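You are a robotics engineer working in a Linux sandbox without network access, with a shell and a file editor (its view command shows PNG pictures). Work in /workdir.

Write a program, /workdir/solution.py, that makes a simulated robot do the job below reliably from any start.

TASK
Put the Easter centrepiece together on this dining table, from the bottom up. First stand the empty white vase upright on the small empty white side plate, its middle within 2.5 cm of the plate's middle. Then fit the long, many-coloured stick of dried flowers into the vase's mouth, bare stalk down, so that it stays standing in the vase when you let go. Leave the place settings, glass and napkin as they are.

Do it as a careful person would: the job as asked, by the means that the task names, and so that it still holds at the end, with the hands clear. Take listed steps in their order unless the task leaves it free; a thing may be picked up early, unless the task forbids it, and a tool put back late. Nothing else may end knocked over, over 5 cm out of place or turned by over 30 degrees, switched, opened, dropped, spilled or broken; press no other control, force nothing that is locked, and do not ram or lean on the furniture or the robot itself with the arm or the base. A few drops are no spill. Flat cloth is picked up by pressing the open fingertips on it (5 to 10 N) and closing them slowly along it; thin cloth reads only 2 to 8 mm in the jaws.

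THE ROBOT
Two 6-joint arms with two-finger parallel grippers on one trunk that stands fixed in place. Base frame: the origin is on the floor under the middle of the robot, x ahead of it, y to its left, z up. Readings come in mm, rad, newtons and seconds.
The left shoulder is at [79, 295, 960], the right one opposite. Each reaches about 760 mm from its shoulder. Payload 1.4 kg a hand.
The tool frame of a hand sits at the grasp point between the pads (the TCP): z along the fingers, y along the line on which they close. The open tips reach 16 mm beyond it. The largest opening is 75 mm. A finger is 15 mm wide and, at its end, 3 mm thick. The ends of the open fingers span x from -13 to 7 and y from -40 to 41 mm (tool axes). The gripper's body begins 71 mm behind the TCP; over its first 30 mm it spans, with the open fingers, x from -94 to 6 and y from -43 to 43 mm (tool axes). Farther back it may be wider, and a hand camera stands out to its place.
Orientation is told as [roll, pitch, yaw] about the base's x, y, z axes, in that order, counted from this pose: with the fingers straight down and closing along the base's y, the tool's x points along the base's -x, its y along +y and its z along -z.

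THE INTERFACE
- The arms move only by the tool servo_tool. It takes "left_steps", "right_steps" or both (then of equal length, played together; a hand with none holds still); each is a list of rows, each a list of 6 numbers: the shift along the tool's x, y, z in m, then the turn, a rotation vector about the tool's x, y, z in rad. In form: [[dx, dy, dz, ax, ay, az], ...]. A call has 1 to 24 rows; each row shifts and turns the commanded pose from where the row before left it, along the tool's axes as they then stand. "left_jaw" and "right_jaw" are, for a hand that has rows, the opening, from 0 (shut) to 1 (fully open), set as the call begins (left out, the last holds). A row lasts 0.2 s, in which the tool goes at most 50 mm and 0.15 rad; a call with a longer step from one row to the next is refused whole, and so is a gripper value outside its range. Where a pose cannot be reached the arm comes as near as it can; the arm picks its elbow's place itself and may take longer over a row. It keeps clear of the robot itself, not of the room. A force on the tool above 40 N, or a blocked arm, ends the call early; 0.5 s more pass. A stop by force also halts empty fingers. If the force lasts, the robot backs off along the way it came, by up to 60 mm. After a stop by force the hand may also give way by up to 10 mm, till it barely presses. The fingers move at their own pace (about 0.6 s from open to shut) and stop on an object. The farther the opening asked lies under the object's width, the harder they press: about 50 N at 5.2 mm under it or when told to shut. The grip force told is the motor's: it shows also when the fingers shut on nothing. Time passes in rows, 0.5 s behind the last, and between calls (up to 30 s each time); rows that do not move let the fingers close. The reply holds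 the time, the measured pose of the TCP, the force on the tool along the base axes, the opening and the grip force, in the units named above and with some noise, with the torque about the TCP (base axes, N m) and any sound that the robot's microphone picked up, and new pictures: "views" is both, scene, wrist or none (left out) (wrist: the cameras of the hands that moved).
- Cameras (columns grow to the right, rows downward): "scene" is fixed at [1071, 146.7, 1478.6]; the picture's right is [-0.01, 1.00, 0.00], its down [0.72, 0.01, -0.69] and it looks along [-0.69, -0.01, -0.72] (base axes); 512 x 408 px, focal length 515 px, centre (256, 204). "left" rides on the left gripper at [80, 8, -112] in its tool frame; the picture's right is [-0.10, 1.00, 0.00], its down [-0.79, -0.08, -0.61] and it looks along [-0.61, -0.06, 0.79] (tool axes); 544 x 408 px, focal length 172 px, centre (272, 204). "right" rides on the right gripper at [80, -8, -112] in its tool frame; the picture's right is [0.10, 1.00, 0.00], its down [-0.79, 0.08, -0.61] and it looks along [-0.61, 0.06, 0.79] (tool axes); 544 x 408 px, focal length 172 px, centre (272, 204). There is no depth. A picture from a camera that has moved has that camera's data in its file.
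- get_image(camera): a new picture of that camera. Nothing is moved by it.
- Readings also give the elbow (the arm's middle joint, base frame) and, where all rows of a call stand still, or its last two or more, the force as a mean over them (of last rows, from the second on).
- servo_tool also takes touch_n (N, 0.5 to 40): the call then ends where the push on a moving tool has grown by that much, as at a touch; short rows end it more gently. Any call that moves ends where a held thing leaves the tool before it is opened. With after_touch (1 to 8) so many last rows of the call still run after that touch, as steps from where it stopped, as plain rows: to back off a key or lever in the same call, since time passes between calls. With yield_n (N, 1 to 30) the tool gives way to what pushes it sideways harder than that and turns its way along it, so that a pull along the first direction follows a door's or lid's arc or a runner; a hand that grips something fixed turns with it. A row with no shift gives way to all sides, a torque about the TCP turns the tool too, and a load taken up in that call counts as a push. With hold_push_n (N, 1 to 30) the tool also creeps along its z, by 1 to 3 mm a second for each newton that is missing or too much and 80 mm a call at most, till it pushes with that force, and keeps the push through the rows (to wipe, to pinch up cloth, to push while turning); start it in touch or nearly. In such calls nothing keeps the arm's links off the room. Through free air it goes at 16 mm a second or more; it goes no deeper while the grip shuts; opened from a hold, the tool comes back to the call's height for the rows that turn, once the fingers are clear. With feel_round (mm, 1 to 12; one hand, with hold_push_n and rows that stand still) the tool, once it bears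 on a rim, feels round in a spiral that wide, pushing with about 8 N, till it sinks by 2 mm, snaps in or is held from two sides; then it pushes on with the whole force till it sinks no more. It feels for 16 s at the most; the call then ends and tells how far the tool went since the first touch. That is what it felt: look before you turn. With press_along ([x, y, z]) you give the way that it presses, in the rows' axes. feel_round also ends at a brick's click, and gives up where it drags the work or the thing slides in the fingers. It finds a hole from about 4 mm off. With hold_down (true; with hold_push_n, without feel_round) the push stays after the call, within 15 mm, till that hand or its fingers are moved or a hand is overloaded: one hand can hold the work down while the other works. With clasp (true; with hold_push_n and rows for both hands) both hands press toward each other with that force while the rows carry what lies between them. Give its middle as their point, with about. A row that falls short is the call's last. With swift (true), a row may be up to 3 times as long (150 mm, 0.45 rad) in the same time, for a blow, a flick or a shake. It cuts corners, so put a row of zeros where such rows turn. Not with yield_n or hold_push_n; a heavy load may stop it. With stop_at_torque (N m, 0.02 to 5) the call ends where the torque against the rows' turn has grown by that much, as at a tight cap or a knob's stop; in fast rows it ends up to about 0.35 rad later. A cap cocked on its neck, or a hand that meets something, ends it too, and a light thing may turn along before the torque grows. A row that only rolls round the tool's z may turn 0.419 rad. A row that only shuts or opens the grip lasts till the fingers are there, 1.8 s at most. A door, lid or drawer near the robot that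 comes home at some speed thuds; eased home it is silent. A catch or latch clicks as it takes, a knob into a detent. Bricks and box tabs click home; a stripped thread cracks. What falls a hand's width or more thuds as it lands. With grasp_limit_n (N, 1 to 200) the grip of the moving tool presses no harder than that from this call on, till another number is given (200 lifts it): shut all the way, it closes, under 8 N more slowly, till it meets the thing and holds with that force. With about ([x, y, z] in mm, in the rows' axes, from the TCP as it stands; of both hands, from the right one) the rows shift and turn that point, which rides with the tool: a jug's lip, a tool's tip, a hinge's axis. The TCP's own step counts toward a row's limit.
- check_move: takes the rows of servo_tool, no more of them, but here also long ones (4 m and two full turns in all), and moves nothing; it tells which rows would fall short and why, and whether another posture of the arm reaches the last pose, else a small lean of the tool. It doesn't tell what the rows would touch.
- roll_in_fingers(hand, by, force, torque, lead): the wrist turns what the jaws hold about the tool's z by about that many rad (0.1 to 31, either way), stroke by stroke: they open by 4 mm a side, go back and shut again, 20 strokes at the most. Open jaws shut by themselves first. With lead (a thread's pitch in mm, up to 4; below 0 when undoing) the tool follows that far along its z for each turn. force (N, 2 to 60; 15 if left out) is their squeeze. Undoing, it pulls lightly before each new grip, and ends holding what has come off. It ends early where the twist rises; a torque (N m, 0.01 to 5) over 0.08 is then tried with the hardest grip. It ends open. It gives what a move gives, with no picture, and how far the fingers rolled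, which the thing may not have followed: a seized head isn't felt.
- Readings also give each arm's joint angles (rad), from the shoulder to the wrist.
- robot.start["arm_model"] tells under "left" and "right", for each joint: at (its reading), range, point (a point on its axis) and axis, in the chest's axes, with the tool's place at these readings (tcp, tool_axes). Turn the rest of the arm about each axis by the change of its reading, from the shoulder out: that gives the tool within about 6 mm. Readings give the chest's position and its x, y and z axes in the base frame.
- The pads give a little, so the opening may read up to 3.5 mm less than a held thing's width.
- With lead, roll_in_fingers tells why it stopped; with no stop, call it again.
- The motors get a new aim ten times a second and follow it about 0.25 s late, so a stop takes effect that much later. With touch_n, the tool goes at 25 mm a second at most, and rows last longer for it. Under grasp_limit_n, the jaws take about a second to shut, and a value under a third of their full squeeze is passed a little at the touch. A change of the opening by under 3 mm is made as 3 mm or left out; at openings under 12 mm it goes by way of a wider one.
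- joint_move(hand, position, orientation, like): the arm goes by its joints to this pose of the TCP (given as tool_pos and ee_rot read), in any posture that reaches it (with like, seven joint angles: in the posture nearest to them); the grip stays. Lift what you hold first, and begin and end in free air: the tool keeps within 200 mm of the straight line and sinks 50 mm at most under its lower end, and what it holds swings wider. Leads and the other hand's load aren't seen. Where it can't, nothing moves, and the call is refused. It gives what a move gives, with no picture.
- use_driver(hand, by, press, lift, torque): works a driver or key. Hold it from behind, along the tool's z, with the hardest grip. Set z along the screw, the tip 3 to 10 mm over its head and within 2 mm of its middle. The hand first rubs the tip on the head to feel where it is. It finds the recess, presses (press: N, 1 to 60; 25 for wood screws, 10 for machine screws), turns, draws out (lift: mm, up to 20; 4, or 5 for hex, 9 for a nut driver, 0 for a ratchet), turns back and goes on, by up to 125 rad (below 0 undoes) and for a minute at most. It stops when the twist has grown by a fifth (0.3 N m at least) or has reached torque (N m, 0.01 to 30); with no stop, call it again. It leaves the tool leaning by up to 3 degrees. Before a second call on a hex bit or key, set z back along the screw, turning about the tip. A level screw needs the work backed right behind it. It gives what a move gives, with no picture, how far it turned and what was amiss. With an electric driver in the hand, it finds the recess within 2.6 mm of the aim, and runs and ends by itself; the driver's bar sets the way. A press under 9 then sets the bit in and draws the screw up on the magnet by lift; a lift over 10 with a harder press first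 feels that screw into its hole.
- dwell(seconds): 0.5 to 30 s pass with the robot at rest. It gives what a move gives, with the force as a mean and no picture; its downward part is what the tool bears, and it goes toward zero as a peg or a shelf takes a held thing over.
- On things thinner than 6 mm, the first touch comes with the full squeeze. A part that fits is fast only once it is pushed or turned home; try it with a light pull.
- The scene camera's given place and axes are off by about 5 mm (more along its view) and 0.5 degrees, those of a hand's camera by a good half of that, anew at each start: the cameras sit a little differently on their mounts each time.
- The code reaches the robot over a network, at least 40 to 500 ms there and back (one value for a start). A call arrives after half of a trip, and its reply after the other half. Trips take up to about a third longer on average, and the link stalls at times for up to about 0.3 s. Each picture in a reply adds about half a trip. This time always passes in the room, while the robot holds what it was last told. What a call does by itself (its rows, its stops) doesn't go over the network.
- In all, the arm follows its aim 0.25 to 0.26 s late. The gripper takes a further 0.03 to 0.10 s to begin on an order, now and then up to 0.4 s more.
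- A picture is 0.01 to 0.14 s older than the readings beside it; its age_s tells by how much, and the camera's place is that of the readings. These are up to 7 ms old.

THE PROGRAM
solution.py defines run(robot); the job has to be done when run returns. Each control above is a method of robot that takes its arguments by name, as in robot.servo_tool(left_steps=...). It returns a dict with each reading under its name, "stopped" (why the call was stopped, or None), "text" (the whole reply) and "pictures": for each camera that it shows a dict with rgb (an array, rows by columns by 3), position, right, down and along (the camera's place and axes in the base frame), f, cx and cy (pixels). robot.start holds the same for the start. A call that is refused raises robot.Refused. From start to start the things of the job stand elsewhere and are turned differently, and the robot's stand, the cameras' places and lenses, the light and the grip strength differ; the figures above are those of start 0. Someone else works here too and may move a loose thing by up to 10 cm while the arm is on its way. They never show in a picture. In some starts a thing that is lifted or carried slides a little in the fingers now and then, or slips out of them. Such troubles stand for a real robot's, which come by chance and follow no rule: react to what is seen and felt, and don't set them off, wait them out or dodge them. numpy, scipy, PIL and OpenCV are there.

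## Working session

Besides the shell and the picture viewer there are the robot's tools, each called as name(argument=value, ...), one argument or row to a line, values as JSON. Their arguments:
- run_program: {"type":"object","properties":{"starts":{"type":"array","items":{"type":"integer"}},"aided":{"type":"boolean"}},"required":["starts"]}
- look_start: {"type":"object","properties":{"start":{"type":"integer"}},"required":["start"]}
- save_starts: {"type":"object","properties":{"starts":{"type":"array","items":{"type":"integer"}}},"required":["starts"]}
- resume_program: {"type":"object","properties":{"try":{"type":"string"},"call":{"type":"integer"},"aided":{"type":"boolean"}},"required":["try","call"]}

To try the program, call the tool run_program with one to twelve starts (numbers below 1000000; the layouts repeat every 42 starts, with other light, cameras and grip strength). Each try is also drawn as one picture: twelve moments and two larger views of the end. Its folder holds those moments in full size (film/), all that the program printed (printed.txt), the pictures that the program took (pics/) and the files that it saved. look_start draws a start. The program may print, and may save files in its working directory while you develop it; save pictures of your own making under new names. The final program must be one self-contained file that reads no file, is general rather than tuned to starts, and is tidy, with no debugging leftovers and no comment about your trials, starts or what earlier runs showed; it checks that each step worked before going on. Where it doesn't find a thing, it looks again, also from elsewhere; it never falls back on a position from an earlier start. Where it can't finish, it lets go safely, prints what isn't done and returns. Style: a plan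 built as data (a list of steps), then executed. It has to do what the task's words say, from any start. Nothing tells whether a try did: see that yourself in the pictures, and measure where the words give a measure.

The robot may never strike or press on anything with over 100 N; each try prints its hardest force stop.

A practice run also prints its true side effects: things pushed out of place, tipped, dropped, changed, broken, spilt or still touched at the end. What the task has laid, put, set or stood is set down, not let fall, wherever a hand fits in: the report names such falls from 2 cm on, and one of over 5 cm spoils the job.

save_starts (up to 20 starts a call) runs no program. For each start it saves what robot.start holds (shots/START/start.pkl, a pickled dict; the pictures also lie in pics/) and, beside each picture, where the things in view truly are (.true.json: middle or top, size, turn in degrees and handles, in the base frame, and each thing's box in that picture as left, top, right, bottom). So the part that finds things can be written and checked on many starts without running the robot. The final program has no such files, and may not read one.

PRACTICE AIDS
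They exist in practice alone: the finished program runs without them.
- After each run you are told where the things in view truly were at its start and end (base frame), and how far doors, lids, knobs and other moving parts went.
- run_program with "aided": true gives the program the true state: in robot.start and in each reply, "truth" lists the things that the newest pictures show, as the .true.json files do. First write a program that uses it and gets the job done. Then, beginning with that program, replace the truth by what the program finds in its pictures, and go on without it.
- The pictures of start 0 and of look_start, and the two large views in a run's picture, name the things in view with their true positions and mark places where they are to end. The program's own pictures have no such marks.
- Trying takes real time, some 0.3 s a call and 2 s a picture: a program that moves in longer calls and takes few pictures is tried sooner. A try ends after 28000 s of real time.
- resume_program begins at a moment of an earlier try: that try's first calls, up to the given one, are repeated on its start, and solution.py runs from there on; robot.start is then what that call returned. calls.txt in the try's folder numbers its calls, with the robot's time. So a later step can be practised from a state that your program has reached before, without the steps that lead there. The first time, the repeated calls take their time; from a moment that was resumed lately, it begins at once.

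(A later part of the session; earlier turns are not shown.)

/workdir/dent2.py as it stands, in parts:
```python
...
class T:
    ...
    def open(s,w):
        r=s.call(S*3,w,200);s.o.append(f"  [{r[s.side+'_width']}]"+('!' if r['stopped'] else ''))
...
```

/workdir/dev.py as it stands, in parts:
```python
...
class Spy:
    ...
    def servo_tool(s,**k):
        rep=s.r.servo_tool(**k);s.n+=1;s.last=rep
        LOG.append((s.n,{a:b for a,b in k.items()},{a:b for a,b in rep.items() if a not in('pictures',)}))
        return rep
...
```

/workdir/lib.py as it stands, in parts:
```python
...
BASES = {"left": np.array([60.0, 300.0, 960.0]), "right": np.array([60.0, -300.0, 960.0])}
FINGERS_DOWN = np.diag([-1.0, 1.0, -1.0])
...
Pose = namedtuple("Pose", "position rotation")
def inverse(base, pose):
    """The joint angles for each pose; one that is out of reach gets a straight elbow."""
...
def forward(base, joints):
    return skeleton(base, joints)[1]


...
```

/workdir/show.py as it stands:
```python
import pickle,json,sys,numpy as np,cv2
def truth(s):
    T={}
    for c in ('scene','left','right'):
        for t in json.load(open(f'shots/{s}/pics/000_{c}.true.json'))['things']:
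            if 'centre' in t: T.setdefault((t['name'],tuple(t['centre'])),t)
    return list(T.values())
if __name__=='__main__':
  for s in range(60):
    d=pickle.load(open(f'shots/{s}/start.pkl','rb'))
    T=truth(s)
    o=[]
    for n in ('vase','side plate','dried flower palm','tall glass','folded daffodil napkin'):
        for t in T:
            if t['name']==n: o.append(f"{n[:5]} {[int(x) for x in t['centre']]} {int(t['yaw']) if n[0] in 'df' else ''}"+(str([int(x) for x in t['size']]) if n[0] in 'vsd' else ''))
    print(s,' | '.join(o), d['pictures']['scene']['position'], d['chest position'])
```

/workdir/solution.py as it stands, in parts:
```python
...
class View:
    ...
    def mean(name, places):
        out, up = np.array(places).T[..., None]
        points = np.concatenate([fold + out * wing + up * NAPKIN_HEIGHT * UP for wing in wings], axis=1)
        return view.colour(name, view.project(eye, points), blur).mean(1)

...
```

View /workdir/runs/113_start162/film.png

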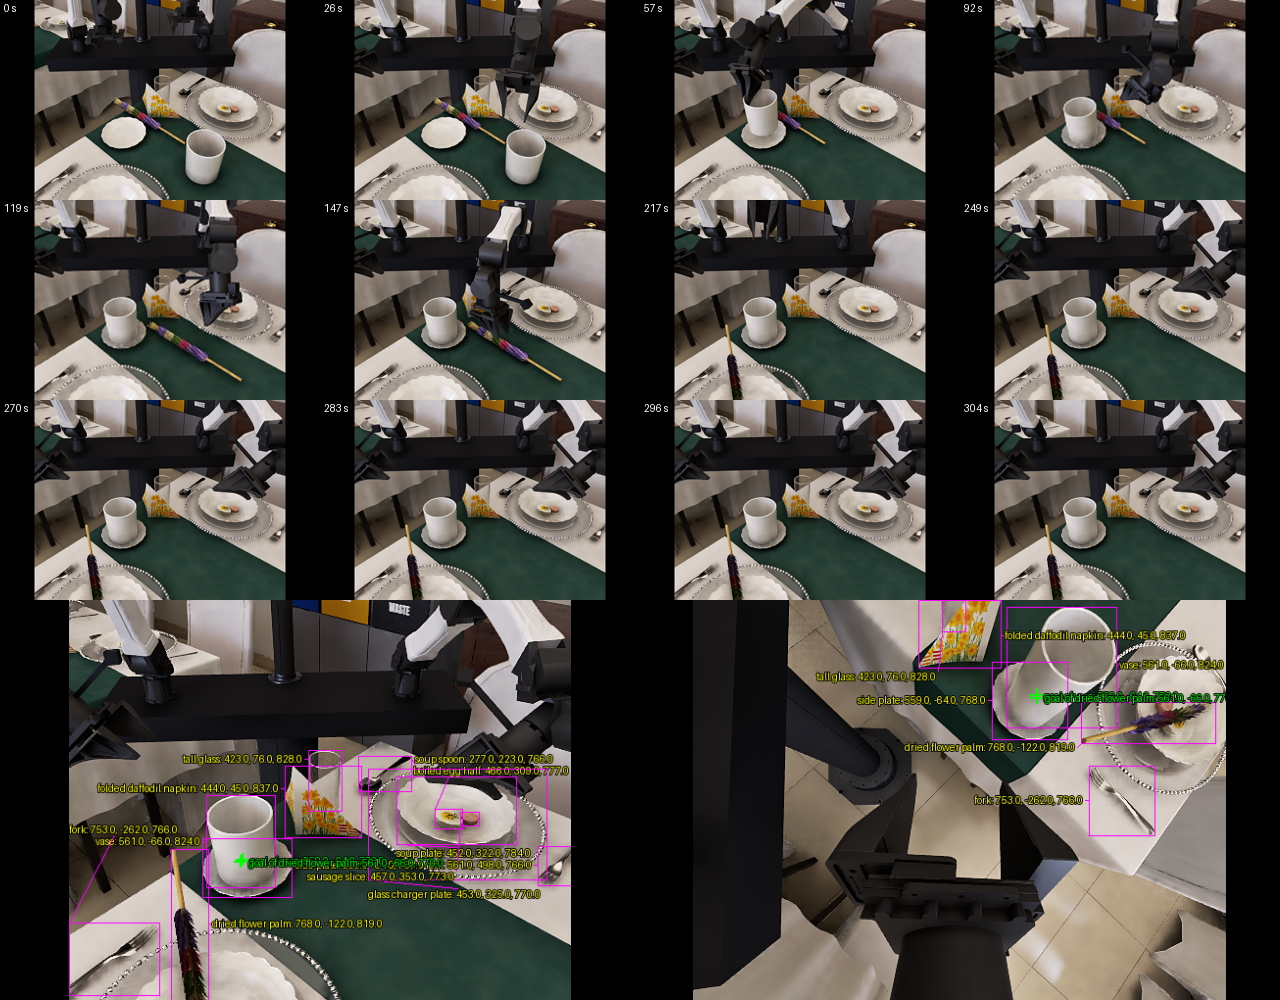

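```bash
cd /workdir && ls runs/113_start162 runs/113_start162/pics | head -120; tail -60 runs/113_start162/calls.txt | cut -c1-260
```

```text
runs/113_start162:
calls.txt
film
film.png
pics
printed.txt
solution.py

runs/113_start162/pics:
000_left.json
000_left.png
000_right.json
000_right.png
000_scene.json
000_scene.png
001_left.json
001_left.png
001_right.json
001_right.png
001_scene.json
001_scene.png
006_left.json
006_left.png
006_right.json
006_right.png
006_scene.json
006_scene.png
009_left.json
009_left.png
009_right.json
009_right.png
009_scene.json
009_scene.png
011_left.json
011_left.png
011_right.json
011_right.png
011_scene.json
011_scene.png
020_left.json
020_left.png
020_right.json
020_right.png
020_scene.json
020_scene.png
025_left.json
025_left.png
025_right.json
025_right.png
025_scene.json
025_scene.png
038_left.json
038_left.png
038_right.json
038_right.png
038_scene.json
038_scene.png
041_left.json
041_left.png
041_right.json
041_right.png
041_scene.json
041_scene.png
044_left.json
044_left.png
044_right.json
044_right.png
044_scene.json
044_scene.png
047_left.json
047_left.png
047_right.json
047_right.png
047_scene.json
047_scene.png
059_left.json
059_left.png
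059_right.json
059_right.png
059_scene.json
059_scene.png
062_left.json
062_left.png
062_right.json
062_right.png
062_scene.json
062_scene.png
066_left.json
066_left.png
066_right.json
066_right.png
066_scene.json
066_scene.png
068_left.json
068_left.png
068_right.json
068_right.png
068_scene.json
068_scene.png
121_left.json
121_left.png
121_right.json
121_right.png
121_scene.json
121_scene.png
129_left.json
129_left.png
129_right.json
129_right.png
129_scene.json
129_scene.png
131_left.json
131_left.png
131_right.json
131_right.png
131_scene.json
131_scene.png
134_left.json
134_left.png
134_right.json
75 176.1 s servo_tool
76 176.9 s servo_tool
77 177.7 s servo_tool
78 178.7 s servo_tool
79 180.0 s servo_tool
80 181.4 s servo_tool
81 182.2 s servo_tool
82 183.0 s servo_tool
83 183.8 s servo_tool
84 185.0 s servo_tool
85 185.8 s servo_tool
86 186.6 s servo_tool
87 187.4 s servo_tool
88 188.6 s servo_tool
89 189.5 s servo_tool
90 190.3 s servo_tool
91 191.1 s servo_tool
92 192.3 s servo_tool
93 193.1 s servo_tool
94 193.9 s servo_tool
95 194.7 s servo_tool
96 195.7 s servo_tool
97 196.5 s servo_tool
98 197.3 s servo_tool
99 198.1 s servo_tool
100 198.9 s servo_tool
101 201.4 s servo_tool
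102 202.2 s servo_tool
103 203.0 s servo_tool
104 209.0 s servo_tool
105 214.4 s servo_tool
106 216.4 s servo_tool
107 217.2 s servo_tool
108 219.9 s servo_tool
109 220.7 s servo_tool
110 223.2 s servo_tool
111 224.0 s servo_tool
112 224.8 s servo_tool
113 227.2 s servo_tool
114 228.8 s servo_tool
115 229.6 s servo_tool
116 230.4 s servo_tool
117 231.2 s servo_tool
118 239.2 s servo_tool
119 244.2 s servo_tool
120 245.1 s servo_tool
121 248.7 s servo_tool
122 252.7 s servo_tool
123 257.0 s servo_tool
124 261.5 s servo_tool
125 265.7 s servo_tool
126 269.8 s servo_tool
127 274.2 s servo_tool
128 278.6 s servo_tool
129 282.6 s servo_tool
130 287.0 s servo_tool
131 291.4 s servo_tool
132 295.9 s servo_tool
133 300.2 s servo_tool
134 304.3 s servo_tool
```

```bash
cd /workdir && ls runs/113_start162/pics | grep scene.png | tr '\n' ' '; ls runs/113_start162/film; sed -n 55,80p runs/113_start162/calls.txt | cut -c1-200; cat sm.sh; cat sm2.sh; cat dev.py; cat dev_res.py
```

```text
000_scene.png 001_scene.png 006_scene.png 009_scene.png 011_scene.png 020_scene.png 025_scene.png 038_scene.png 041_scene.png 044_scene.png 047_scene.png 059_scene.png 062_scene.png 066_scene.png 068_scene.png 121_scene.png 129_scene.png 131_scene.png 134_scene.png 139_scene.png 143_scene.png 144_scene.png 145_scene.png 146_scene.png 147_scene.png 148_scene.png 149_scene.png 150_scene.png 151_scene.png 152_scene.png 153_scene.png 154_scene.png 155_scene.png 156_scene.png 157_scene.png 00_0s.png
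01_26s.png
02_57s.png
03_92s.png
04_119s.png
05_147s.png
06_217s.png
07_249s.png
08_270s.png
09_283s.png
10_296s.png
11_304s.png
55 155.8 s servo_tool
56 157.4 s servo_tool
57 158.4 s servo_tool
58 159.8 s servo_tool
59 160.6 s servo_tool
60 161.6 s servo_tool
61 162.9 s servo_tool
62 163.7 s servo_tool
63 164.5 s servo_tool
64 165.3 s servo_tool
65 166.1 s servo_tool
66 167.1 s servo_tool
67 168.4 s servo_tool
68 169.8 s servo_tool
69 170.6 s servo_tool
70 171.4 s servo_tool
71 172.2 s servo_tool
72 173.2 s servo_tool
73 174.0 s servo_tool
74 175.3 s servo_tool
75 176.1 s servo_tool
76 176.9 s servo_tool
77 177.7 s servo_tool
78 178.7 s servo_tool
79 180.0 s servo_tool
80 181.4 s servo_tool
#!/bin/sh
# short view of a run's log
for r in "$@"; do echo "=== $r"; grep -v "^       \[" runs/$r/dev.txt | sed -e 's/ look [0-9.]*s/ L/' -e 's/ [0-9.]*s left/ l/' -e 's/ [0-9.]*s right/ R/' -e 's/, /,/g' | cut -c1-230; done
#!/bin/sh
./sm.sh "$1" | sed -n "/${2:-===}/,\$p" | grep -v " survey " | sed -e 's/plate [^|]*| //' -e 's/| vase.*//' -e 's/L vase.*/L/' -e 's/ q \[[^]]*\]//' -e 's/ F \[.*//' | cut -c1-140
"""dev wrapper: logs against truth when aided"""
import sys,pickle,time;sys.path.insert(0,'/workdir')
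import lib
from lib import *
from devvis import things_of
LOG=[];f0=lambda v:np.round(np.asarray(v,float)).astype(int).tolist()
out=open('dev.txt','w')
def say(*a):
    print(*a,file=out);out.flush()
class Spy:
    def __init__(s,r): s.r=r;s.start=r.start;s.Refused=r.Refused;s.n=0;s.last=r.start
    def servo_tool(s,**k):
        rep=s.r.servo_tool(**k);s.n+=1;s.last=rep
        LOG.append((s.n,{a:b for a,b in k.items()},{a:b for a,b in rep.items() if a not in('pictures',)}))
        return rep
def hook(name,after):
    f=getattr(Job,name)
    def g(job,*a,**k):
        t0=time.process_time();r=f(job,*a,**k);after(job,name,time.process_time()-t0);return r
    g.__name__=name;setattr(Job,name,g)
    for goal in PLAN:
        goal.steps[:]=[g if s is f else s for s in goal.steps]
def tr(job): return job.robot.last.get('truth') or []
def one(job,n):
    l=[t for t in tr(job) if t['name']==n and 'centre' in t];return l[0] if l else None
def centre(n,t): return t.foot+60*t.axis if n=='vase' else t.tip+179*t.along if n=='stick' else t+8*UP
NAMES={'vase':'vase','plate':'side plate','stick':'dried flower palm'}
def head(job): return f"#{job.robot.n} t={job.robot.last['clock']:.0f}"
def looked(job,name,dt):
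    o=[]
    for n in sorted(job.seen):
        t=one(job,NAMES[n]);c=centre(n,job.things[n]);o.append(f"{n} {max(job.ratings[n]):.2f} {f0(c)}"+(f" err {f0(c-t['centre'])}" if t else '')+(f" tilt {np.degrees(np.arccos(job.things[n].axis[2])):.0f}/{t and t['tilt']}" if n=='vase' and c[2]>821 else ''))
    say(head(job),f'look {dt:.1f}s',' | '.join(o),'MISSING '+str({k:[round(x,2) for x in v] for k,v in job.ratings.items() if k not in job.seen}) if set(job.ratings)-job.seen else '')
    say('      ',[(a,b,round(float(np.linalg.norm(c)),1)) for a,b,c in getattr(job.rig,'last',[])],'L',np.round(np.degrees(job.rig.errors_of('left')[:6]),1).tolist(),f0(job.rig.errors_of('left')[6:9]))
def heldf(job,name,dt):
    n=job.holding;th=carried(job.arm.pose,job.held);t=one(job,NAMES[n]);c=centre(n,th)
    say('       HELD',*locate_held.last,('depth %.0f'%(120+job.held[0]@job.held[1]) if n=='vase' else 's %.0f'%-(job.held[0]@job.held[1])),'w',job.arm.read('width'),'tilt %.0f'%np.degrees(np.arccos(th[1][2])),f0(c),(f"err {f0(c-t['centre'])} {t.get('tilt')} {t.get('foot_top_z')}" if t else ''))
def stepped(job,name,dt):
    a=job.arm
    say(head(job),name,f'{dt:.1f}s',*((a.side,'tcp',f0(a.pose.position),'miss',f0(a.miss()),'q',np.round(a.joints,2).tolist(),'w',a.read('width'),'g',a.read('finger_force'),'F',a.read('contact_force')) if a else ()))
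    if name=='straddle': say('       hold',f0(job.held[0]),np.round(job.held[1],2).tolist(),'tilt %.0f'%np.degrees(np.arccos(-a.pose.rotation[2,2])))
def surveyed(job,name,dt):
    t=one(job,'folded daffodil napkin');b,r,o=getattr(locate_napkin,'last',(np.zeros(3),0,[]));say(head(job),'survey',f0(b[:2]),f0(np.degrees(b[2])),round(r,2),np.round(o,2),t and t['centre'],[f0(a.pose.position) for a in job.arms.values()])
import copy
LOOKS=[]
_look=Job.look
def look(job):
    before=dict(n=job.robot.n+1,errors=job.rig.errors.copy(),cov=job.rig.covariance.copy(),things=dict(job.things),seen=set(job.seen),holding=job.holding,held=job.held,side=job.arm and job.arm.side,calibrated=set(job.calibrated))
    _look(job)
    rep=job.robot.last
    before.update(reply={k:v for k,v in rep.items() if k!='pictures'},shots={c:{k:(cv2.imencode('.png',np.asarray(v))[1] if k=='rgb' else v) for k,v in sh.items()} for c,sh in rep['pictures'].items()},errors2=job.rig.errors.copy(),things2=dict(job.things))
    LOOKS.append(before)
Job.look=look
hook('look',looked);hook('check_hold',heldf);hook('survey',surveyed)
for n in ('straddle','take_hold','grip_stick','release','back_out','lift_vase','carry_vase','lift_stick','raise_stick_over_vase','drag_stick'): hook(n,stepped)
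_init=Setback.__init__
def init(s,*a): _init(s,*a);say('   SETBACK',*a)
Setback.__init__=init
def run(robot):
    try: lib.run(Spy(robot))
    finally: pickle.dump(LOG,open('log.pkl','wb'));pickle.dump(LOOKS,open('looks.pkl','wb'))
import sys;sys.path.insert(0,'/workdir')
exec(open('/workdir/dev.py').read())
_i=Job.__init__
def i2(s,r): _i(s,r);s.stick_holds=1
Job.__init__=i2
lib.ATTEMPTS=3
_run=run
def run(robot):
    robot.start=robot.servo_tool(left_steps=[STILL],right_steps=[STILL],views='both');_run(robot)
```

```bash
cd /workdir && python3 -c "
from PIL import Image
r='runs/113_start162/pics/'
ns=['068','121','129','131']
W=Image.new('RGB',(512+544*2,408*len(ns)))
for i,n in enumerate(ns):
    x=0
    for c in ('scene','left','right'):
        im=Image.open(r+n+'_'+c+'.png');W.paste(im,(x,408*i));x+=im.width
W.resize((W.width*3//4,W.height*3//4)).save('/tmp/a.png')
"
```

```text
(no output)
```

View /tmp/a.png

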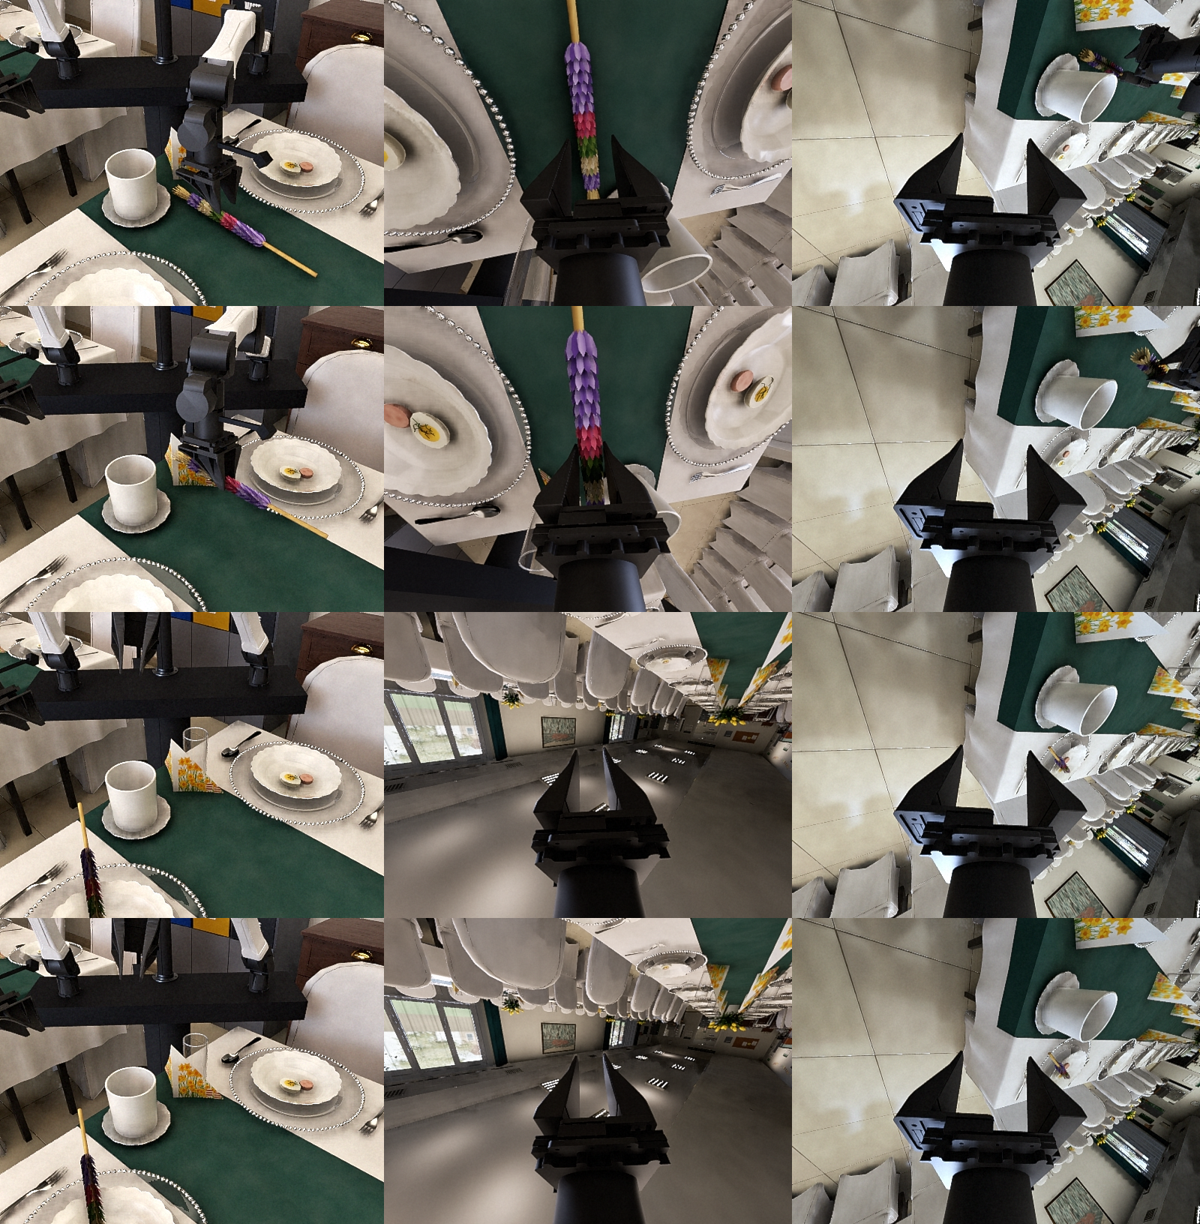

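```bash
cd /workdir; cat gl.py; cat saw.py; python3 gl.py 108
```

```text
import pickle,sys,glob,re
for run in [d for a in sys.argv[1:] for d in sorted(glob.glob(f'runs/{a}*'))]:
    L=pickle.load(open(f'{run}/log.pkl','rb'))
    for m in re.finditer(r'#(\d+) t=\d+ grip_stick \S+ (\w+)',open(f'{run}/dev.txt').read()):
        n0,s=int(m[1]),m[2];o=[]
        for n,k,r in L[n0-2:]:
            if n>n0 and s+'_jaw' in k: break
            w=r[s+'_width'];o.append((f"{w}/" if not o or w!=w0 else '')+f"{r[s+'_finger_force']}"+('!' if r['stopped'] else '')+('L' if 'views' in k else ''));w0=w
        print(run[5:],n0,*o)
import pickle,re,sys
def show(run):
    L=pickle.load(open(f'runs/{run}/log.pkl','rb'));txt=open(f'runs/{run}/dev.txt').read()
    for m in re.finditer(r'#(\d+) t=\d+ grip_stick \S+ (\w+)',txt):
        n1,s=int(m[1]),m[2]
        n0=max(int(x) for x in re.findall(r'#(\d+) t=\d+ straddle',txt) if int(x)<n1)
        o=[];w=L[n0-1][2][s+'_width']
        for n,k,r in L[n0:n1+5]:
            o.append((f"\n  [{k[s+'_jaw']*75-w:+.1f}]" if k.get(s+'_jaw',0)*75-w>0 else f"[{k[s+'_jaw']*75-w:+.1f}]" if s+'_jaw' in k else '')+(f"{r[s+'_width']}/" if r[s+'_width']!=w else '')+f"{r[s+'_finger_force']}"+('!' if r['stopped'] else '')+(' |' if n==n1 else ''));w=r[s+'_width']
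        print(run,re.findall(r'HELD.* (s \d+)',txt)[:1],*o)
for r in sys.argv[1:]:show(r)
108_start131 89 29.4/1.3 1.0 0.9 1.7 1.2 1.2 1.3 1.1 0.8 1.2 1.4 1.2 1.5 1.5 1.5 1.1 1.0 1.2 1.2L 1.0 1.3 1.3 1.2 0.9 1.1
108_start133 76 30.1/1.5 1.8 30.0/0.9 1.6 1.1 1.5 1.3 1.2 1.3 0.9 0.8 1.1 1.3 0.8 1.0 1.5 1.3 0.9 1.4L 1.3 0.9 1.4 1.0 30.1/1.0 30.0/0.8
108_start135 98 29.0/1.1 1.6 1.4 1.5 1.9 0.7 1.6 1.2 1.4 1.3 1.6 1.3 1.0 1.2 1.1 1.1 1.8 1.4 1.4L 0.8 1.7 1.2 1.1 1.6 0.9
108_start142 74 29.5/1.8 1.8 1.2 1.8 1.5 1.4 1.8 1.7 2.0 1.3 1.9 1.4 1.6 0.9 2.1 0.9 1.6 1.6 1.3L 0.9 1.8 1.2 1.6 1.7 1.5
108_start144 93 29.3/1.5 1.3 1.5 1.0 1.7 1.5 1.4 1.5 1.9 1.5 1.8 1.8 2.1 2.0 1.2 1.8 1.6 1.9 1.3L 1.3 1.2 1.3 1.4 2.0 1.3
108_start148 81 29.2/1.4 1.5 1.5 1.3 1.0 1.8 1.1 1.1 2.1 1.8 1.1 1.5 1.3 1.6 2.2 1.8 2.0 1.6 1.6L 1.4 1.8 1.5 2.1 1.8 1.4
```

```bash
cd /workdir && diff -r src_v7 src | head -220
```

```text
diff -r src_v7/c_vision.py src/c_vision.py
286a287,303
> def locate_propped_stick(views, flat):
>     """A fallen stick may rest on other things. To some camera it then looks like the flat one, but it is nearer."""
>     def stick(x):
>         along = unit(heading(x[..., 3]) + np.clip(x[..., 4:], -0.8, 0.8) * UP)
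>         return Stick(x[..., :3] - STICK_BALANCE * along, along)
>     ends = flat.tip + (STICK_BALANCE + np.array([[[-80]], [[80]]])) * flat.along
>     rises, seeds = np.array(grid(np.arange(0, 150, 7), np.arange(0, 150, 7)))[..., None], []
>     for view in views:
>         rays = view.eye.position - ends
>         first, last = ends + rises * rays / np.maximum(rays[..., 2:], 1)
>         way = last - first
>         seeds.append(np.c_[first + way / 2, bearing(way), way[:, 2] / np.maximum(length(way[:, :2]), 1)])
>     x, rating = best_of(lambda x, blur: jointly(stick_fit, views, stick(x), blur), np.concatenate(seeds),
>                         [8, 8, 8, 0.06, 0.06], coarse=5, apart=15)[0]
>     return stick(x), rating
> 
> 
296a314,327
> def locate_stick(views, vase, handled):
>     """Until it has been handled the stick is not propped, and then only if the pictures clearly show it so."""
>     sticks = [locate_lying_stick(views)] + ([locate_standing_stick(views, vase)] if vase else [])
>     if handled:
>         propped, rating = locate_propped_stick(views, sticks[0][0])
>         if (propped.tip + STICK_BALANCE * propped.along)[2] > TABLE + STICK_RADIUS + 12:
>             sticks.append((propped, rating - 0.08))
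>     return max(sticks, key=lambda stick: stick[1])
> 
> 
> def lies_flat(stick):
>     return stick.along[2] == 0
> 
> 
318c349
<     return moved(x), x[6:], ratings(x[None], 1).max()
---
>     return moved(x), x[6:], ratings(x[None], 1)
diff -r src_v7/f_planning.py src/f_planning.py
23a24
> GENTLE_LEVER = 30  # how far from the stick's point of balance a gentle grip will do
255c256
< def stick_grips(places):
---
> def stick_grips(stick, places):
258c259
<     The depth tells how far the fingertips reach past the stick's axis.
---
>     The depth tells how far the fingertips reach past the stick's axis; the table limits it, and so the roll.
260,262c261,265
<     place, way, lean, roll = grid(places, [-1, 1], degrees(-20, 30, 10), degrees(-20, 20, 10))
<     depth = (STICK_RADIUS - TIP_CLEARANCE - (STICK_RADIUS + 2) * np.abs(np.sin(roll))) / np.cos(roll)
<     return StickGrip(place, way, lean, roll, depth), 15 * np.abs(roll) + 100 * roll ** 2 + 10 * np.abs(lean - 0.2)
---
>     place, way, lean, roll = grid(places, [-1, 1], degrees(-20, 30, 10), degrees(-60, 60, 10))
>     height = stick.tip[2] + place * stick.along[2] - TABLE
>     depth = (height - TIP_CLEARANCE - (STICK_RADIUS + 2) * np.abs(np.sin(roll))) / np.cos(roll)
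>     grips = pick(StickGrip(place, way, lean, roll, np.minimum(depth, FINGERTIP + 6)), depth > 5)
>     return grips, 15 * np.abs(grips.roll) + 100 * grips.roll ** 2 + 10 * np.abs(grips.lean - 0.2)
302c305
<     grips, awkward = stick_grips([182, 205, 228, 257, 289])
---
>     grips, awkward = stick_grips(stick, [182, 205, 228, 257, 289])
305c308,309
<     awkward = awkward + 0.4 * np.abs(grips.place - STICK_BALANCE)
---
>     lever = np.abs(grips.place - STICK_BALANCE)
>     awkward = awkward + 0.4 * lever + 30 * (lever > GENTLE_LEVER)
348c352
<     grips, awkward = stick_grips([130, 145, 165, 196, 226, 257, 289])
---
>     grips, awkward = stick_grips(stick, [130, 145, 165, 196, 226, 257, 289])
diff -r src_v7/g_job.py src/g_job.py
16c16
< EMPTY_GRIP = 0.35  # N that fingers read at most when they touch nothing
---
> EMPTY_GRIP, LOOSE_GRIP = 0.35, 0.6  # N that fingers read at most when they touch nothing, and when they barely hold
18,20c18
< # N for the stick: at its point of balance, for each mm off that point, and once it has slipped.
< GENTLE_GRIP, LEVER_GRIP, FIRM_GRIP = 1.3, 0.045, 2.1
< LEAST_LIMIT = 1
---
> GENTLE_GRIPS, FIRM_GRIP, LEAST_LIMIT = (1.3, 1.5, 1.7), 2.1, 1  # N on the stick
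30c28
<         self.calibrated, self.slipped, self.placings = {"scene"}, set(), 0
---
>         self.calibrated, self.placings, self.stick_holds = {"scene"}, 0, 0
56,57c54
<             sticks = [locate_lying_stick(views)] + ([locate_standing_stick(views, found["vase"])] if "vase" in found else [])
<             found["stick"] = max(sticks, key=lambda stick: stick[1])[0]
---
>             found["stick"] = locate_stick(views, found.get("vase"), self.stick_holds > 0)[0]
66c63
<         marks = {name: thing for name, thing in seen.items() if name != "stick" or thing.along[2] == 0}
---
>         marks = {name: thing for name, thing in seen.items() if name != "stick" or lies_flat(thing)}
170,171c167,177
<     def feels(self, name):
<         return self.arm.read("width") > HOLDS[name].widths[0] and self.arm.squeeze() > EMPTY_GRIP
---
>     def locate_held(self, name):
>         return locate_held(self.views, self.arm.side, KINDS[name].fit, self.arm.pose, self.held, HOLDS[name])
> 
>     def has(self, name):
>         """Whether a thing is still in the fingers. Where they do not feel the stick, new pictures decide."""
>         if self.arm.read("width") < HOLDS[name].widths[0]:
>             return False
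>         if name == "vase" or self.arm.squeeze() > EMPTY_GRIP:
>             return True
>         self.take_pictures()
>         return self.locate_held(name)[2].mean() > locate_stick(self.views, self.things["vase"], True)[1]
177c183
<         if not self.feels(name):
---
>         if not self.has(name):
179,180c185,186
<         held, offset, rating = locate_held(self.views, arm.side, KINDS[name].fit, arm.pose, self.held, HOLDS[name])
<         if rating < 0.6 * KINDS[name].least:
---
>         held, offset, ratings = self.locate_held(name)
>         if ratings.max() < 0.6 * KINDS[name].least:
200c206
<         """Takes a thing back to where it was picked up, for as long as the fingers feel it."""
---
>         """Takes a thing back to where it was picked up, for as long as the fingers have it."""
204c210
<                 if self.feels(name):
---
>                 if self.has(name):
206,207d211
<                 else:
<                     self.slipped.add(name)
320a325,326
>             if not lies_flat(self.things["stick"]):
>                 return
327,335c333,335
<     def reach_for_stick(self):
<         """The fingertips feel for the table, so that they can close just clear of it.
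< 
<         They come to that height from above; the joints' friction then keeps the round stick from pushing them up.
<         """
<         self.grip, self.arm = self.with_least_leeway(lambda: self.best_pick(self.things["stick"]), "stick")
<         arm, self.held = self.arm, stick_in_hand(self.grip)
<         self.pose_for = lambda stick: grip_pose(self.grip, stick)
<         pose = self.approach("stick", STICK_OPENING)
---
>     def feel_for_table(self, pose):
>         """The fingertips touch the table beside the stick, so that they can then close just clear of it."""
>         arm = self.arm
342a343,351
> 
>     def reach_for_stick(self):
>         """The fingers come to their height from above; the joints' friction then keeps the stick from pushing them up."""
>         self.grip, self.arm = self.with_least_leeway(lambda: self.best_pick(self.things["stick"]), "stick")
>         arm, self.held = self.arm, stick_in_hand(self.grip)
>         self.pose_for = lambda stick: grip_pose(self.grip, stick)
>         pose = self.approach("stick", STICK_OPENING)
>         if lies_flat(self.things["stick"]):
>             self.feel_for_table(pose)
347,355c356,357
<     def grip_stick(self):
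<         """Where a gentle grip will not do, the jaws shut anew until they overshoot to a firm one.
< 
<         A higher force limit would crush the flowers.
<         """
<         arm, lever = self.arm, abs(self.grip.place - STICK_BALANCE)
<         need = FIRM_GRIP if "stick" in self.slipped else min(LEVER_GRIP * lever, FIRM_GRIP)
<         arm.ease_jaws_shut(GENTLE_GRIP, *HOLDS["stick"].widths)
<         self.take_hold("stick")
---
>     def grip_firmly(self):
>         """The jaws shut anew until they overshoot to a firm grip. A higher force limit would crush the flowers."""
357c359
<             if arm.squeeze() > need:
---
>             if self.arm.squeeze() > FIRM_GRIP:
359,360c361,362
<             arm.step_jaws(2 * JAW_STEP - 1)
<             arm.shut_jaws(LEAST_LIMIT)
---
>             self.arm.step_jaws(2 * JAW_STEP - 1)
>             self.arm.shut_jaws(LEAST_LIMIT)
362a365,373
>     def grip_stick(self):
>         """Each hold is a little tighter than the one before."""
>         untried = GENTLE_GRIPS[self.stick_holds:]
>         self.arm.ease_jaws_shut((untried or GENTLE_GRIPS)[0], *HOLDS["stick"].widths)
>         self.take_hold("stick")
>         self.stick_holds += 1
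>         if not untried or abs(self.grip.place - STICK_BALANCE) > GENTLE_LEVER:
>             self.grip_firmly()
> 
365a377,378
>             if self.arm.squeeze() < LOOSE_GRIP:
>                 raise Setback("the fingers have too little hold on the stick")
```

```bash
cd /workdir && cat > probe.py <<'E'
import numpy as np
def run(robot):
    s=robot.start
    side='left' if s['left_width']<s['right_width'] else 'right'
    print(side,s[side+'_width'],s[side+'_finger_force'],s[side+'_tool_pos'],s[side+'_ee_rot'],s['stopped'])
    f=[]
    for k in range(10):
        r=robot.servo_tool(**{side+'_steps':[[0]*6]});f.append(r[side+'_finger_force'])
    print(r[side+'_width'],f,np.mean(f))
    r=robot.servo_tool(left_steps=[[0]*6],right_steps=[[0]*6],views='both')
    print([t for t in r['truth'] if 'palm' in t['name']])
E
cp probe.py solution.py
```

```text
(no output)
```

resume_program(
  try="113_start162",
  call=104,
  aided=true,
)

```text
start 162: the program ran to its end; ended at 218 s after 11 calls; force stops 0; side effects: easter palm is still touched; picture: runs/114_start162/film.png
truly, at the start (base frame, mm): vase middle [723.0, 175.0, 820.0], turned -137.0 degrees; side plate middle [559.0, -64.0, 768.0], turned 135.0 degrees; dried flower palm middle [500.0, 12.0, 775.0], turned -135.0 degrees; soup spoon middle [277.0, 223.0, 766.0], turned -42.0 degrees; folded daffodil napkin middle [444.0, 45.0, 837.0], turned -133.0 degrees; tall glass middle [423.0, 76.0, 828.0], turned 135.0 degrees; soup plate middle [452.0, 322.0, 784.0], turned 126.0 degrees; boiled egg half middle [466.0, 309.0, 777.0], turned 39.0 degrees; glass charger plate middle [453.0, 325.0, 770.0], turned -154.0 degrees; sausage slice middle [457.0, 353.0, 773.0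], turned 135.0 degrees
truly, at the end (base frame, mm): vase middle [561.0, -66.0, 824.0], turned -153.0 degrees; side plate middle [559.0, -64.0, 768.0], turned 135.0 degrees; dried flower palm middle [560.0, 163.0, 982.0], turned -78.0 degrees; folded daffodil napkin middle [444.0, 45.0, 837.0], turned -133.0 degrees; tall glass middle [423.0, 76.0, 828.0], turned 135.0 degrees; boiled egg half middle [466.0, 309.0, 777.0], turned 39.0 degrees; soup plate middle [452.0, 322.0, 784.0], turned 126.0 degrees; glass charger plate middle [453.0, 325.0, 770.0], turned -154.0 degrees; sausage slice middle [457.0, 353.0, 773.0], turned 135.0 degrees; soup spoon middle [277.0, 223.0, 766.0], turned -42.0 degrees; fork middle [753.0, -262.0, 766.0], turned 137.0 degrees; fork middle [561.0, 498.0, 766.0], turned -48.0 degrees; sausage slice middle [865.0, -57.0, 773.0], turned 135.0 degrees; soup plate middle [864.0, -84.0, 784.0], turned -70.0 degrees; glass charger plate middle [863.0, -85.0, 770.0], turned 118.0 degrees; boiled egg half middle [877.0, -100.0, 777.0], turned 43.0 degrees
left 29.1 1.2 [560.5, 124.2, 998.7] [0.766, 0.106, -1.267] None
29.1 [1.4, 1.2, 0.9, 0.9, 1.3, 0.4, 1.6, 0.9, 1.6, 1.4] 1.16
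[{'name': 'dried flower palm', 'centre': [560.0, 163.0, 982.0], 'size': [358.0, 32.0, 31.0], 'yaw': -78.0, 'tilt': 32, 'foot_top_z': [951.0, 1013.0]}]
```

resume_program(
  try="113_start162",
  call=105,
  aided=true,
)

```text
start 162: the program ran to its end; ended at 223 s after 11 calls; force stops 0; side effects: easter palm is still touched; picture: runs/115_start162/film.png
truly, at the start (base frame, mm): vase middle [723.0, 175.0, 820.0], turned -137.0 degrees; side plate middle [559.0, -64.0, 768.0], turned 135.0 degrees; dried flower palm middle [500.0, 12.0, 775.0], turned -135.0 degrees; soup spoon middle [277.0, 223.0, 766.0], turned -42.0 degrees; folded daffodil napkin middle [444.0, 45.0, 837.0], turned -133.0 degrees; tall glass middle [423.0, 76.0, 828.0], turned 135.0 degrees; soup plate middle [452.0, 322.0, 784.0], turned 126.0 degrees; boiled egg half middle [466.0, 309.0, 777.0], turned 39.0 degrees; glass charger plate middle [453.0, 325.0, 770.0], turned -154.0 degrees; sausage slice middle [457.0, 353.0, 773.0], turned 135.0 degrees
truly, at the end (base frame, mm): vase middle [561.0, -66.0, 824.0], turned -153.0 degrees; side plate middle [559.0, -64.0, 768.0], turned 135.0 degrees; dried flower palm middle [582.0, 28.0, 1024.0], turned -40.0 degrees; folded daffodil napkin middle [444.0, 45.0, 837.0], turned -133.0 degrees; tall glass middle [423.0, 76.0, 828.0], turned 135.0 degrees; fork middle [753.0, -262.0, 766.0], turned 137.0 degrees; sausage slice middle [865.0, -57.0, 773.0], turned 135.0 degrees; soup plate middle [864.0, -84.0, 784.0], turned -70.0 degrees; glass charger plate middle [863.0, -85.0, 770.0], turned 118.0 degrees; boiled egg half middle [466.0, 309.0, 777.0], turned 39.0 degrees; boiled egg half middle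 [877.0, -100.0, 777.0], turned 43.0 degrees; soup plate middle [452.0, 322.0, 784.0], turned 126.0 degrees; glass charger plate middle [453.0, 325.0, 770.0], turned -154.0 degrees; soup spoon middle [277.0, 223.0, 766.0], turned -42.0 degrees
left 29.1 1.2 [576.9, 14.0, 1067.5] [0.623, -1.082, -0.522] None
29.1 [1.4, 1.6, 1.2, 1.0, 1.4, 1.3, 1.4, 0.9, 1.2, 1.3] 1.27
[{'name': 'dried flower palm', 'centre': [582.0, 28.0, 1024.0], 'size': [358.0, 32.0, 31.0], 'yaw': -40.0, 'tilt': 73, 'foot_top_z': [849.0, 1199.0]}]
```

resume_program(
  try="113_start162",
  call=106,
  aided=true,
)

```text
start 162: the program ran to its end; ended at 225 s after 11 calls; force stops 0; side effects: easter palm was dropped, not set down; picture: runs/116_start162/film.png
truly, at the start (base frame, mm): vase middle [723.0, 175.0, 820.0], turned -137.0 degrees; side plate middle [559.0, -64.0, 768.0], turned 135.0 degrees; dried flower palm middle [500.0, 12.0, 775.0], turned -135.0 degrees; soup spoon middle [277.0, 223.0, 766.0], turned -42.0 degrees; folded daffodil napkin middle [444.0, 45.0, 837.0], turned -133.0 degrees; tall glass middle [423.0, 76.0, 828.0], turned 135.0 degrees; soup plate middle [452.0, 322.0, 784.0], turned 126.0 degrees; boiled egg half middle [466.0, 309.0, 777.0], turned 39.0 degrees; glass charger plate middle [453.0, 325.0, 770.0], turned -154.0 degrees; sausage slice middle [457.0, 353.0, 773.0], turned 135.0 degrees
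truly, at the end (base frame, mm): vase middle [561.0, -66.0, 824.0], turned -152.0 degrees; side plate middle [559.0, -64.0, 768.0], turned 135.0 degrees; dried flower palm middle [768.0, -122.0, 819.0], turned 16.0 degrees; folded daffodil napkin middle [444.0, 45.0, 837.0], turned -133.0 degrees; tall glass middle [423.0, 76.0, 828.0], turned 135.0 degrees; fork middle [753.0, -262.0, 766.0], turned 137.0 degrees
left 28.8 0.0 [559.3, -45.2, 1131.8] [-0.545, -1.278, 0.546] None
28.8 [0.0, 0.0, 0.1, 0.1, 0.0, 0.3, 0.1, 0.1, 0.1, 0.0] 0.07999999999999999
[{'name': 'dried flower palm', 'centre': [768.0, -122.0, 819.0], 'size': [358.0, 32.0, 31.0], 'yaw': 16.0, 'tilt': 64, 'foot_top_z': [773.0, 864.0]}]
```

```bash
cd /workdir && cat > t63.py <<'E'
from lib import *
def P(p,r): return Pose(np.array(p,float),Rotation.from_euler('xyz',r).as_matrix()@FINGERS_DOWN)
a0=P([560.5,124.2,998.7],[0.766,0.106,-1.267]);a=P([576.9,14.0,1067.5],[0.623,-1.082,-0.522]);b=P([559.3,-45.2,1131.8],[-0.545,-1.278,0.546])
el=np.radians(73);al=np.array([np.cos(el)*np.cos(np.radians(-40)),np.cos(el)*np.sin(np.radians(-40)),np.sin(el)])
tip=np.array([582,28,1024])-179*al
rel=a.rotation.T@(tip-a.position);ra=a.rotation.T@al
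print(rel,ra)
q0,qa,qb=(inverse(BASES['left'],x) for x in (a0,a,b));print(q0,qa,qb)
for t in np.linspace(0,1,11):
    p=forward(BASES['left'],qa+t*(qb-qa));T=p.position+p.rotation@rel
    print(round(t,1),T.round(),(p.rotation@ra).round(2),'r',round(np.hypot(T[0]-561,T[1]+66)))
E
python3 t63.py; grep -n "" runs/113_start162/calls.txt | sed -n 100,108p
```

```text
[214.93559954 -11.58735291  57.00185166] [-0.97948332  0.07211637 -0.18817984]
[-0.57524456  0.748149    0.96366542  0.93842078  0.62184553 -0.89529925] [-0.69740337  0.69613629  0.92866377  0.5090071   0.77490338  0.11493819] [-0.76583334  0.60323393  0.96003903  0.34173803  0.71906057  0.37988094]
0.0 [542.  62. 853.] [ 0.22 -0.19  0.96] r 129
0.1 [545.  47. 856.] [ 0.21 -0.15  0.97] r 114
0.2 [548.  31. 860.] [ 0.19 -0.11  0.98] r 98
0.3 [551.  16. 865.] [ 0.17 -0.07  0.98] r 83
0.4 [553.   1. 870.] [ 0.15 -0.03  0.99] r 67
0.5 [555. -14. 876.] [0.13 0.01 0.99] r 52
0.6 [557. -30. 882.] [0.12 0.06 0.99] r 37
0.7 [559. -45. 889.] [0.1  0.1  0.99] r 21
0.8 [560. -60. 897.] [0.09 0.14 0.99] r 6
0.9 [561. -75. 905.] [0.07 0.18 0.98] r 9
1.0 [562. -90. 914.] [0.06 0.22 0.97] r 24
100:100 198.9 s servo_tool
101:101 201.4 s servo_tool
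102:102 202.2 s servo_tool
103:103 203.0 s servo_tool
104:104 209.0 s servo_tool
105:105 214.4 s servo_tool
106:106 216.4 s servo_tool
107:107 217.2 s servo_tool
108:108 219.9 s servo_tool
```

```bash
cd /workdir && cp good_v8.py solution.py; cat t29.py; cat mock.py | head -60; ls shots | tr '\n' ' '
```

```text
import sys,time
from lk import *
def mockjob(n):
    r,L,R,T,nap=setup(n);job=Job(Frozen(r.start));job.take_pictures();job.things=dict(T,napkin=nap)
    targets=np.vstack([np.atleast_2d(KINDS[name].marks(thing) if name in KINDS else thing.fold + 80 * UP) for name, thing in job.things.items()])
    for a in job.arms.values():
        q=plan_post(job.room(a),targets,np.array(r.start['pictures']['scene']['position']),[])
        if q is not None: put(a,q)
    return job
if __name__=='__main__':
  for n in map(int,sys.argv[1:]):
    job=mockjob(n);o=[]
    for a in job.arms.values():
        m,held,yaw=plan_pinch(job.room(a,vase=None),job.things['vase'],job.spot())
        if np.isfinite(m): o.append(f'vase {a.side} {m:.0f} side {-np.sign(held.foot[1]):.0f} tilt {np.degrees(np.arccos(-held.axis[2])):.0f} yaw {np.degrees(yaw):.0f}')
    m,g,a=job.best_pick(job.things['stick'])
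    if np.isfinite(m): o.append(f'stick {a.side} {m:.0f} s {g.place} along {np.round(g.held.along,2).tolist()} spin {np.degrees(g.spin):.0f}')
    else:
        st=job.things['stick'];t0=time.time();m,g,D,a=job.best_drag();o.append(f'drag {time.time()-t0:.0f}s {m:.0f} {D} '+(f'{a.side} s {g.place} along {np.round(g.held.along,2).tolist()} spin {np.degrees(g.spin):.0f}' if g else ''))
        for D in (40,80,120,160,200):
            m,g,a=job.best_pick(slid(st,D));o.append(f'\n  {D}: {m:.0f} '+(f'{a.side} s {g.place} along {np.round(g.held.along,2).tolist()} spin {np.degrees(g.spin):.0f}' if np.isfinite(m) else ''))
        for a in job.arms.values():
            m,g,D=plan_stick_drag(job.room(a,stick=None),st,120);o.append(f'\n drag {a.side} {m:.0f} {D} '+(f's {g.place} along {np.round(g.held.along,2).tolist()} spin {np.degrees(g.spin):.0f}' if np.isfinite(m) else ''))
    print(n,*o,flush=True)
import pickle
from devvis import *
from show import truth
class Fake:
    def __init__(s,n): s.start=pickle.load(open(f'shots/{n}/start.pkl','rb'))
def put(arm,q):
    P=forward(BASES[arm.side],q-arm.misreading);arm.reply=dict(arm.reply);arm.reply[arm.side+'_tool_pos']=P.position;arm.reply[arm.side+'_ee_rot']=Rotation.from_matrix(P.rotation@FINGERS_DOWN).as_euler('xyz');arm.aim=q-arm.misreading
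def setup(n):
    r=Fake(n);rig=Rig();L,R=(Arm(r,s,rig) for s in BASES);T=things_of(truth(n))
    u=-T['stick'].along;c=T['stick'].tip-179*u;nap=Napkin((c-14*u+26*np.cross(UP,u))*[1,1,0]+TABLE*UP,bearing(u)+np.pi/2)
    return r,L,R,T,nap
0 1 10 11 12 13 14 15 16 17 18 19 2 20 21 22 23 24 25 26 27 28 29 3 30 31 32 33 34 35 36 37 38 39 4 40 41 42 43 44 45 46 47 48 49 5 50 51 52 53 54 55 56 57 58 59 6 7 8 9 
```

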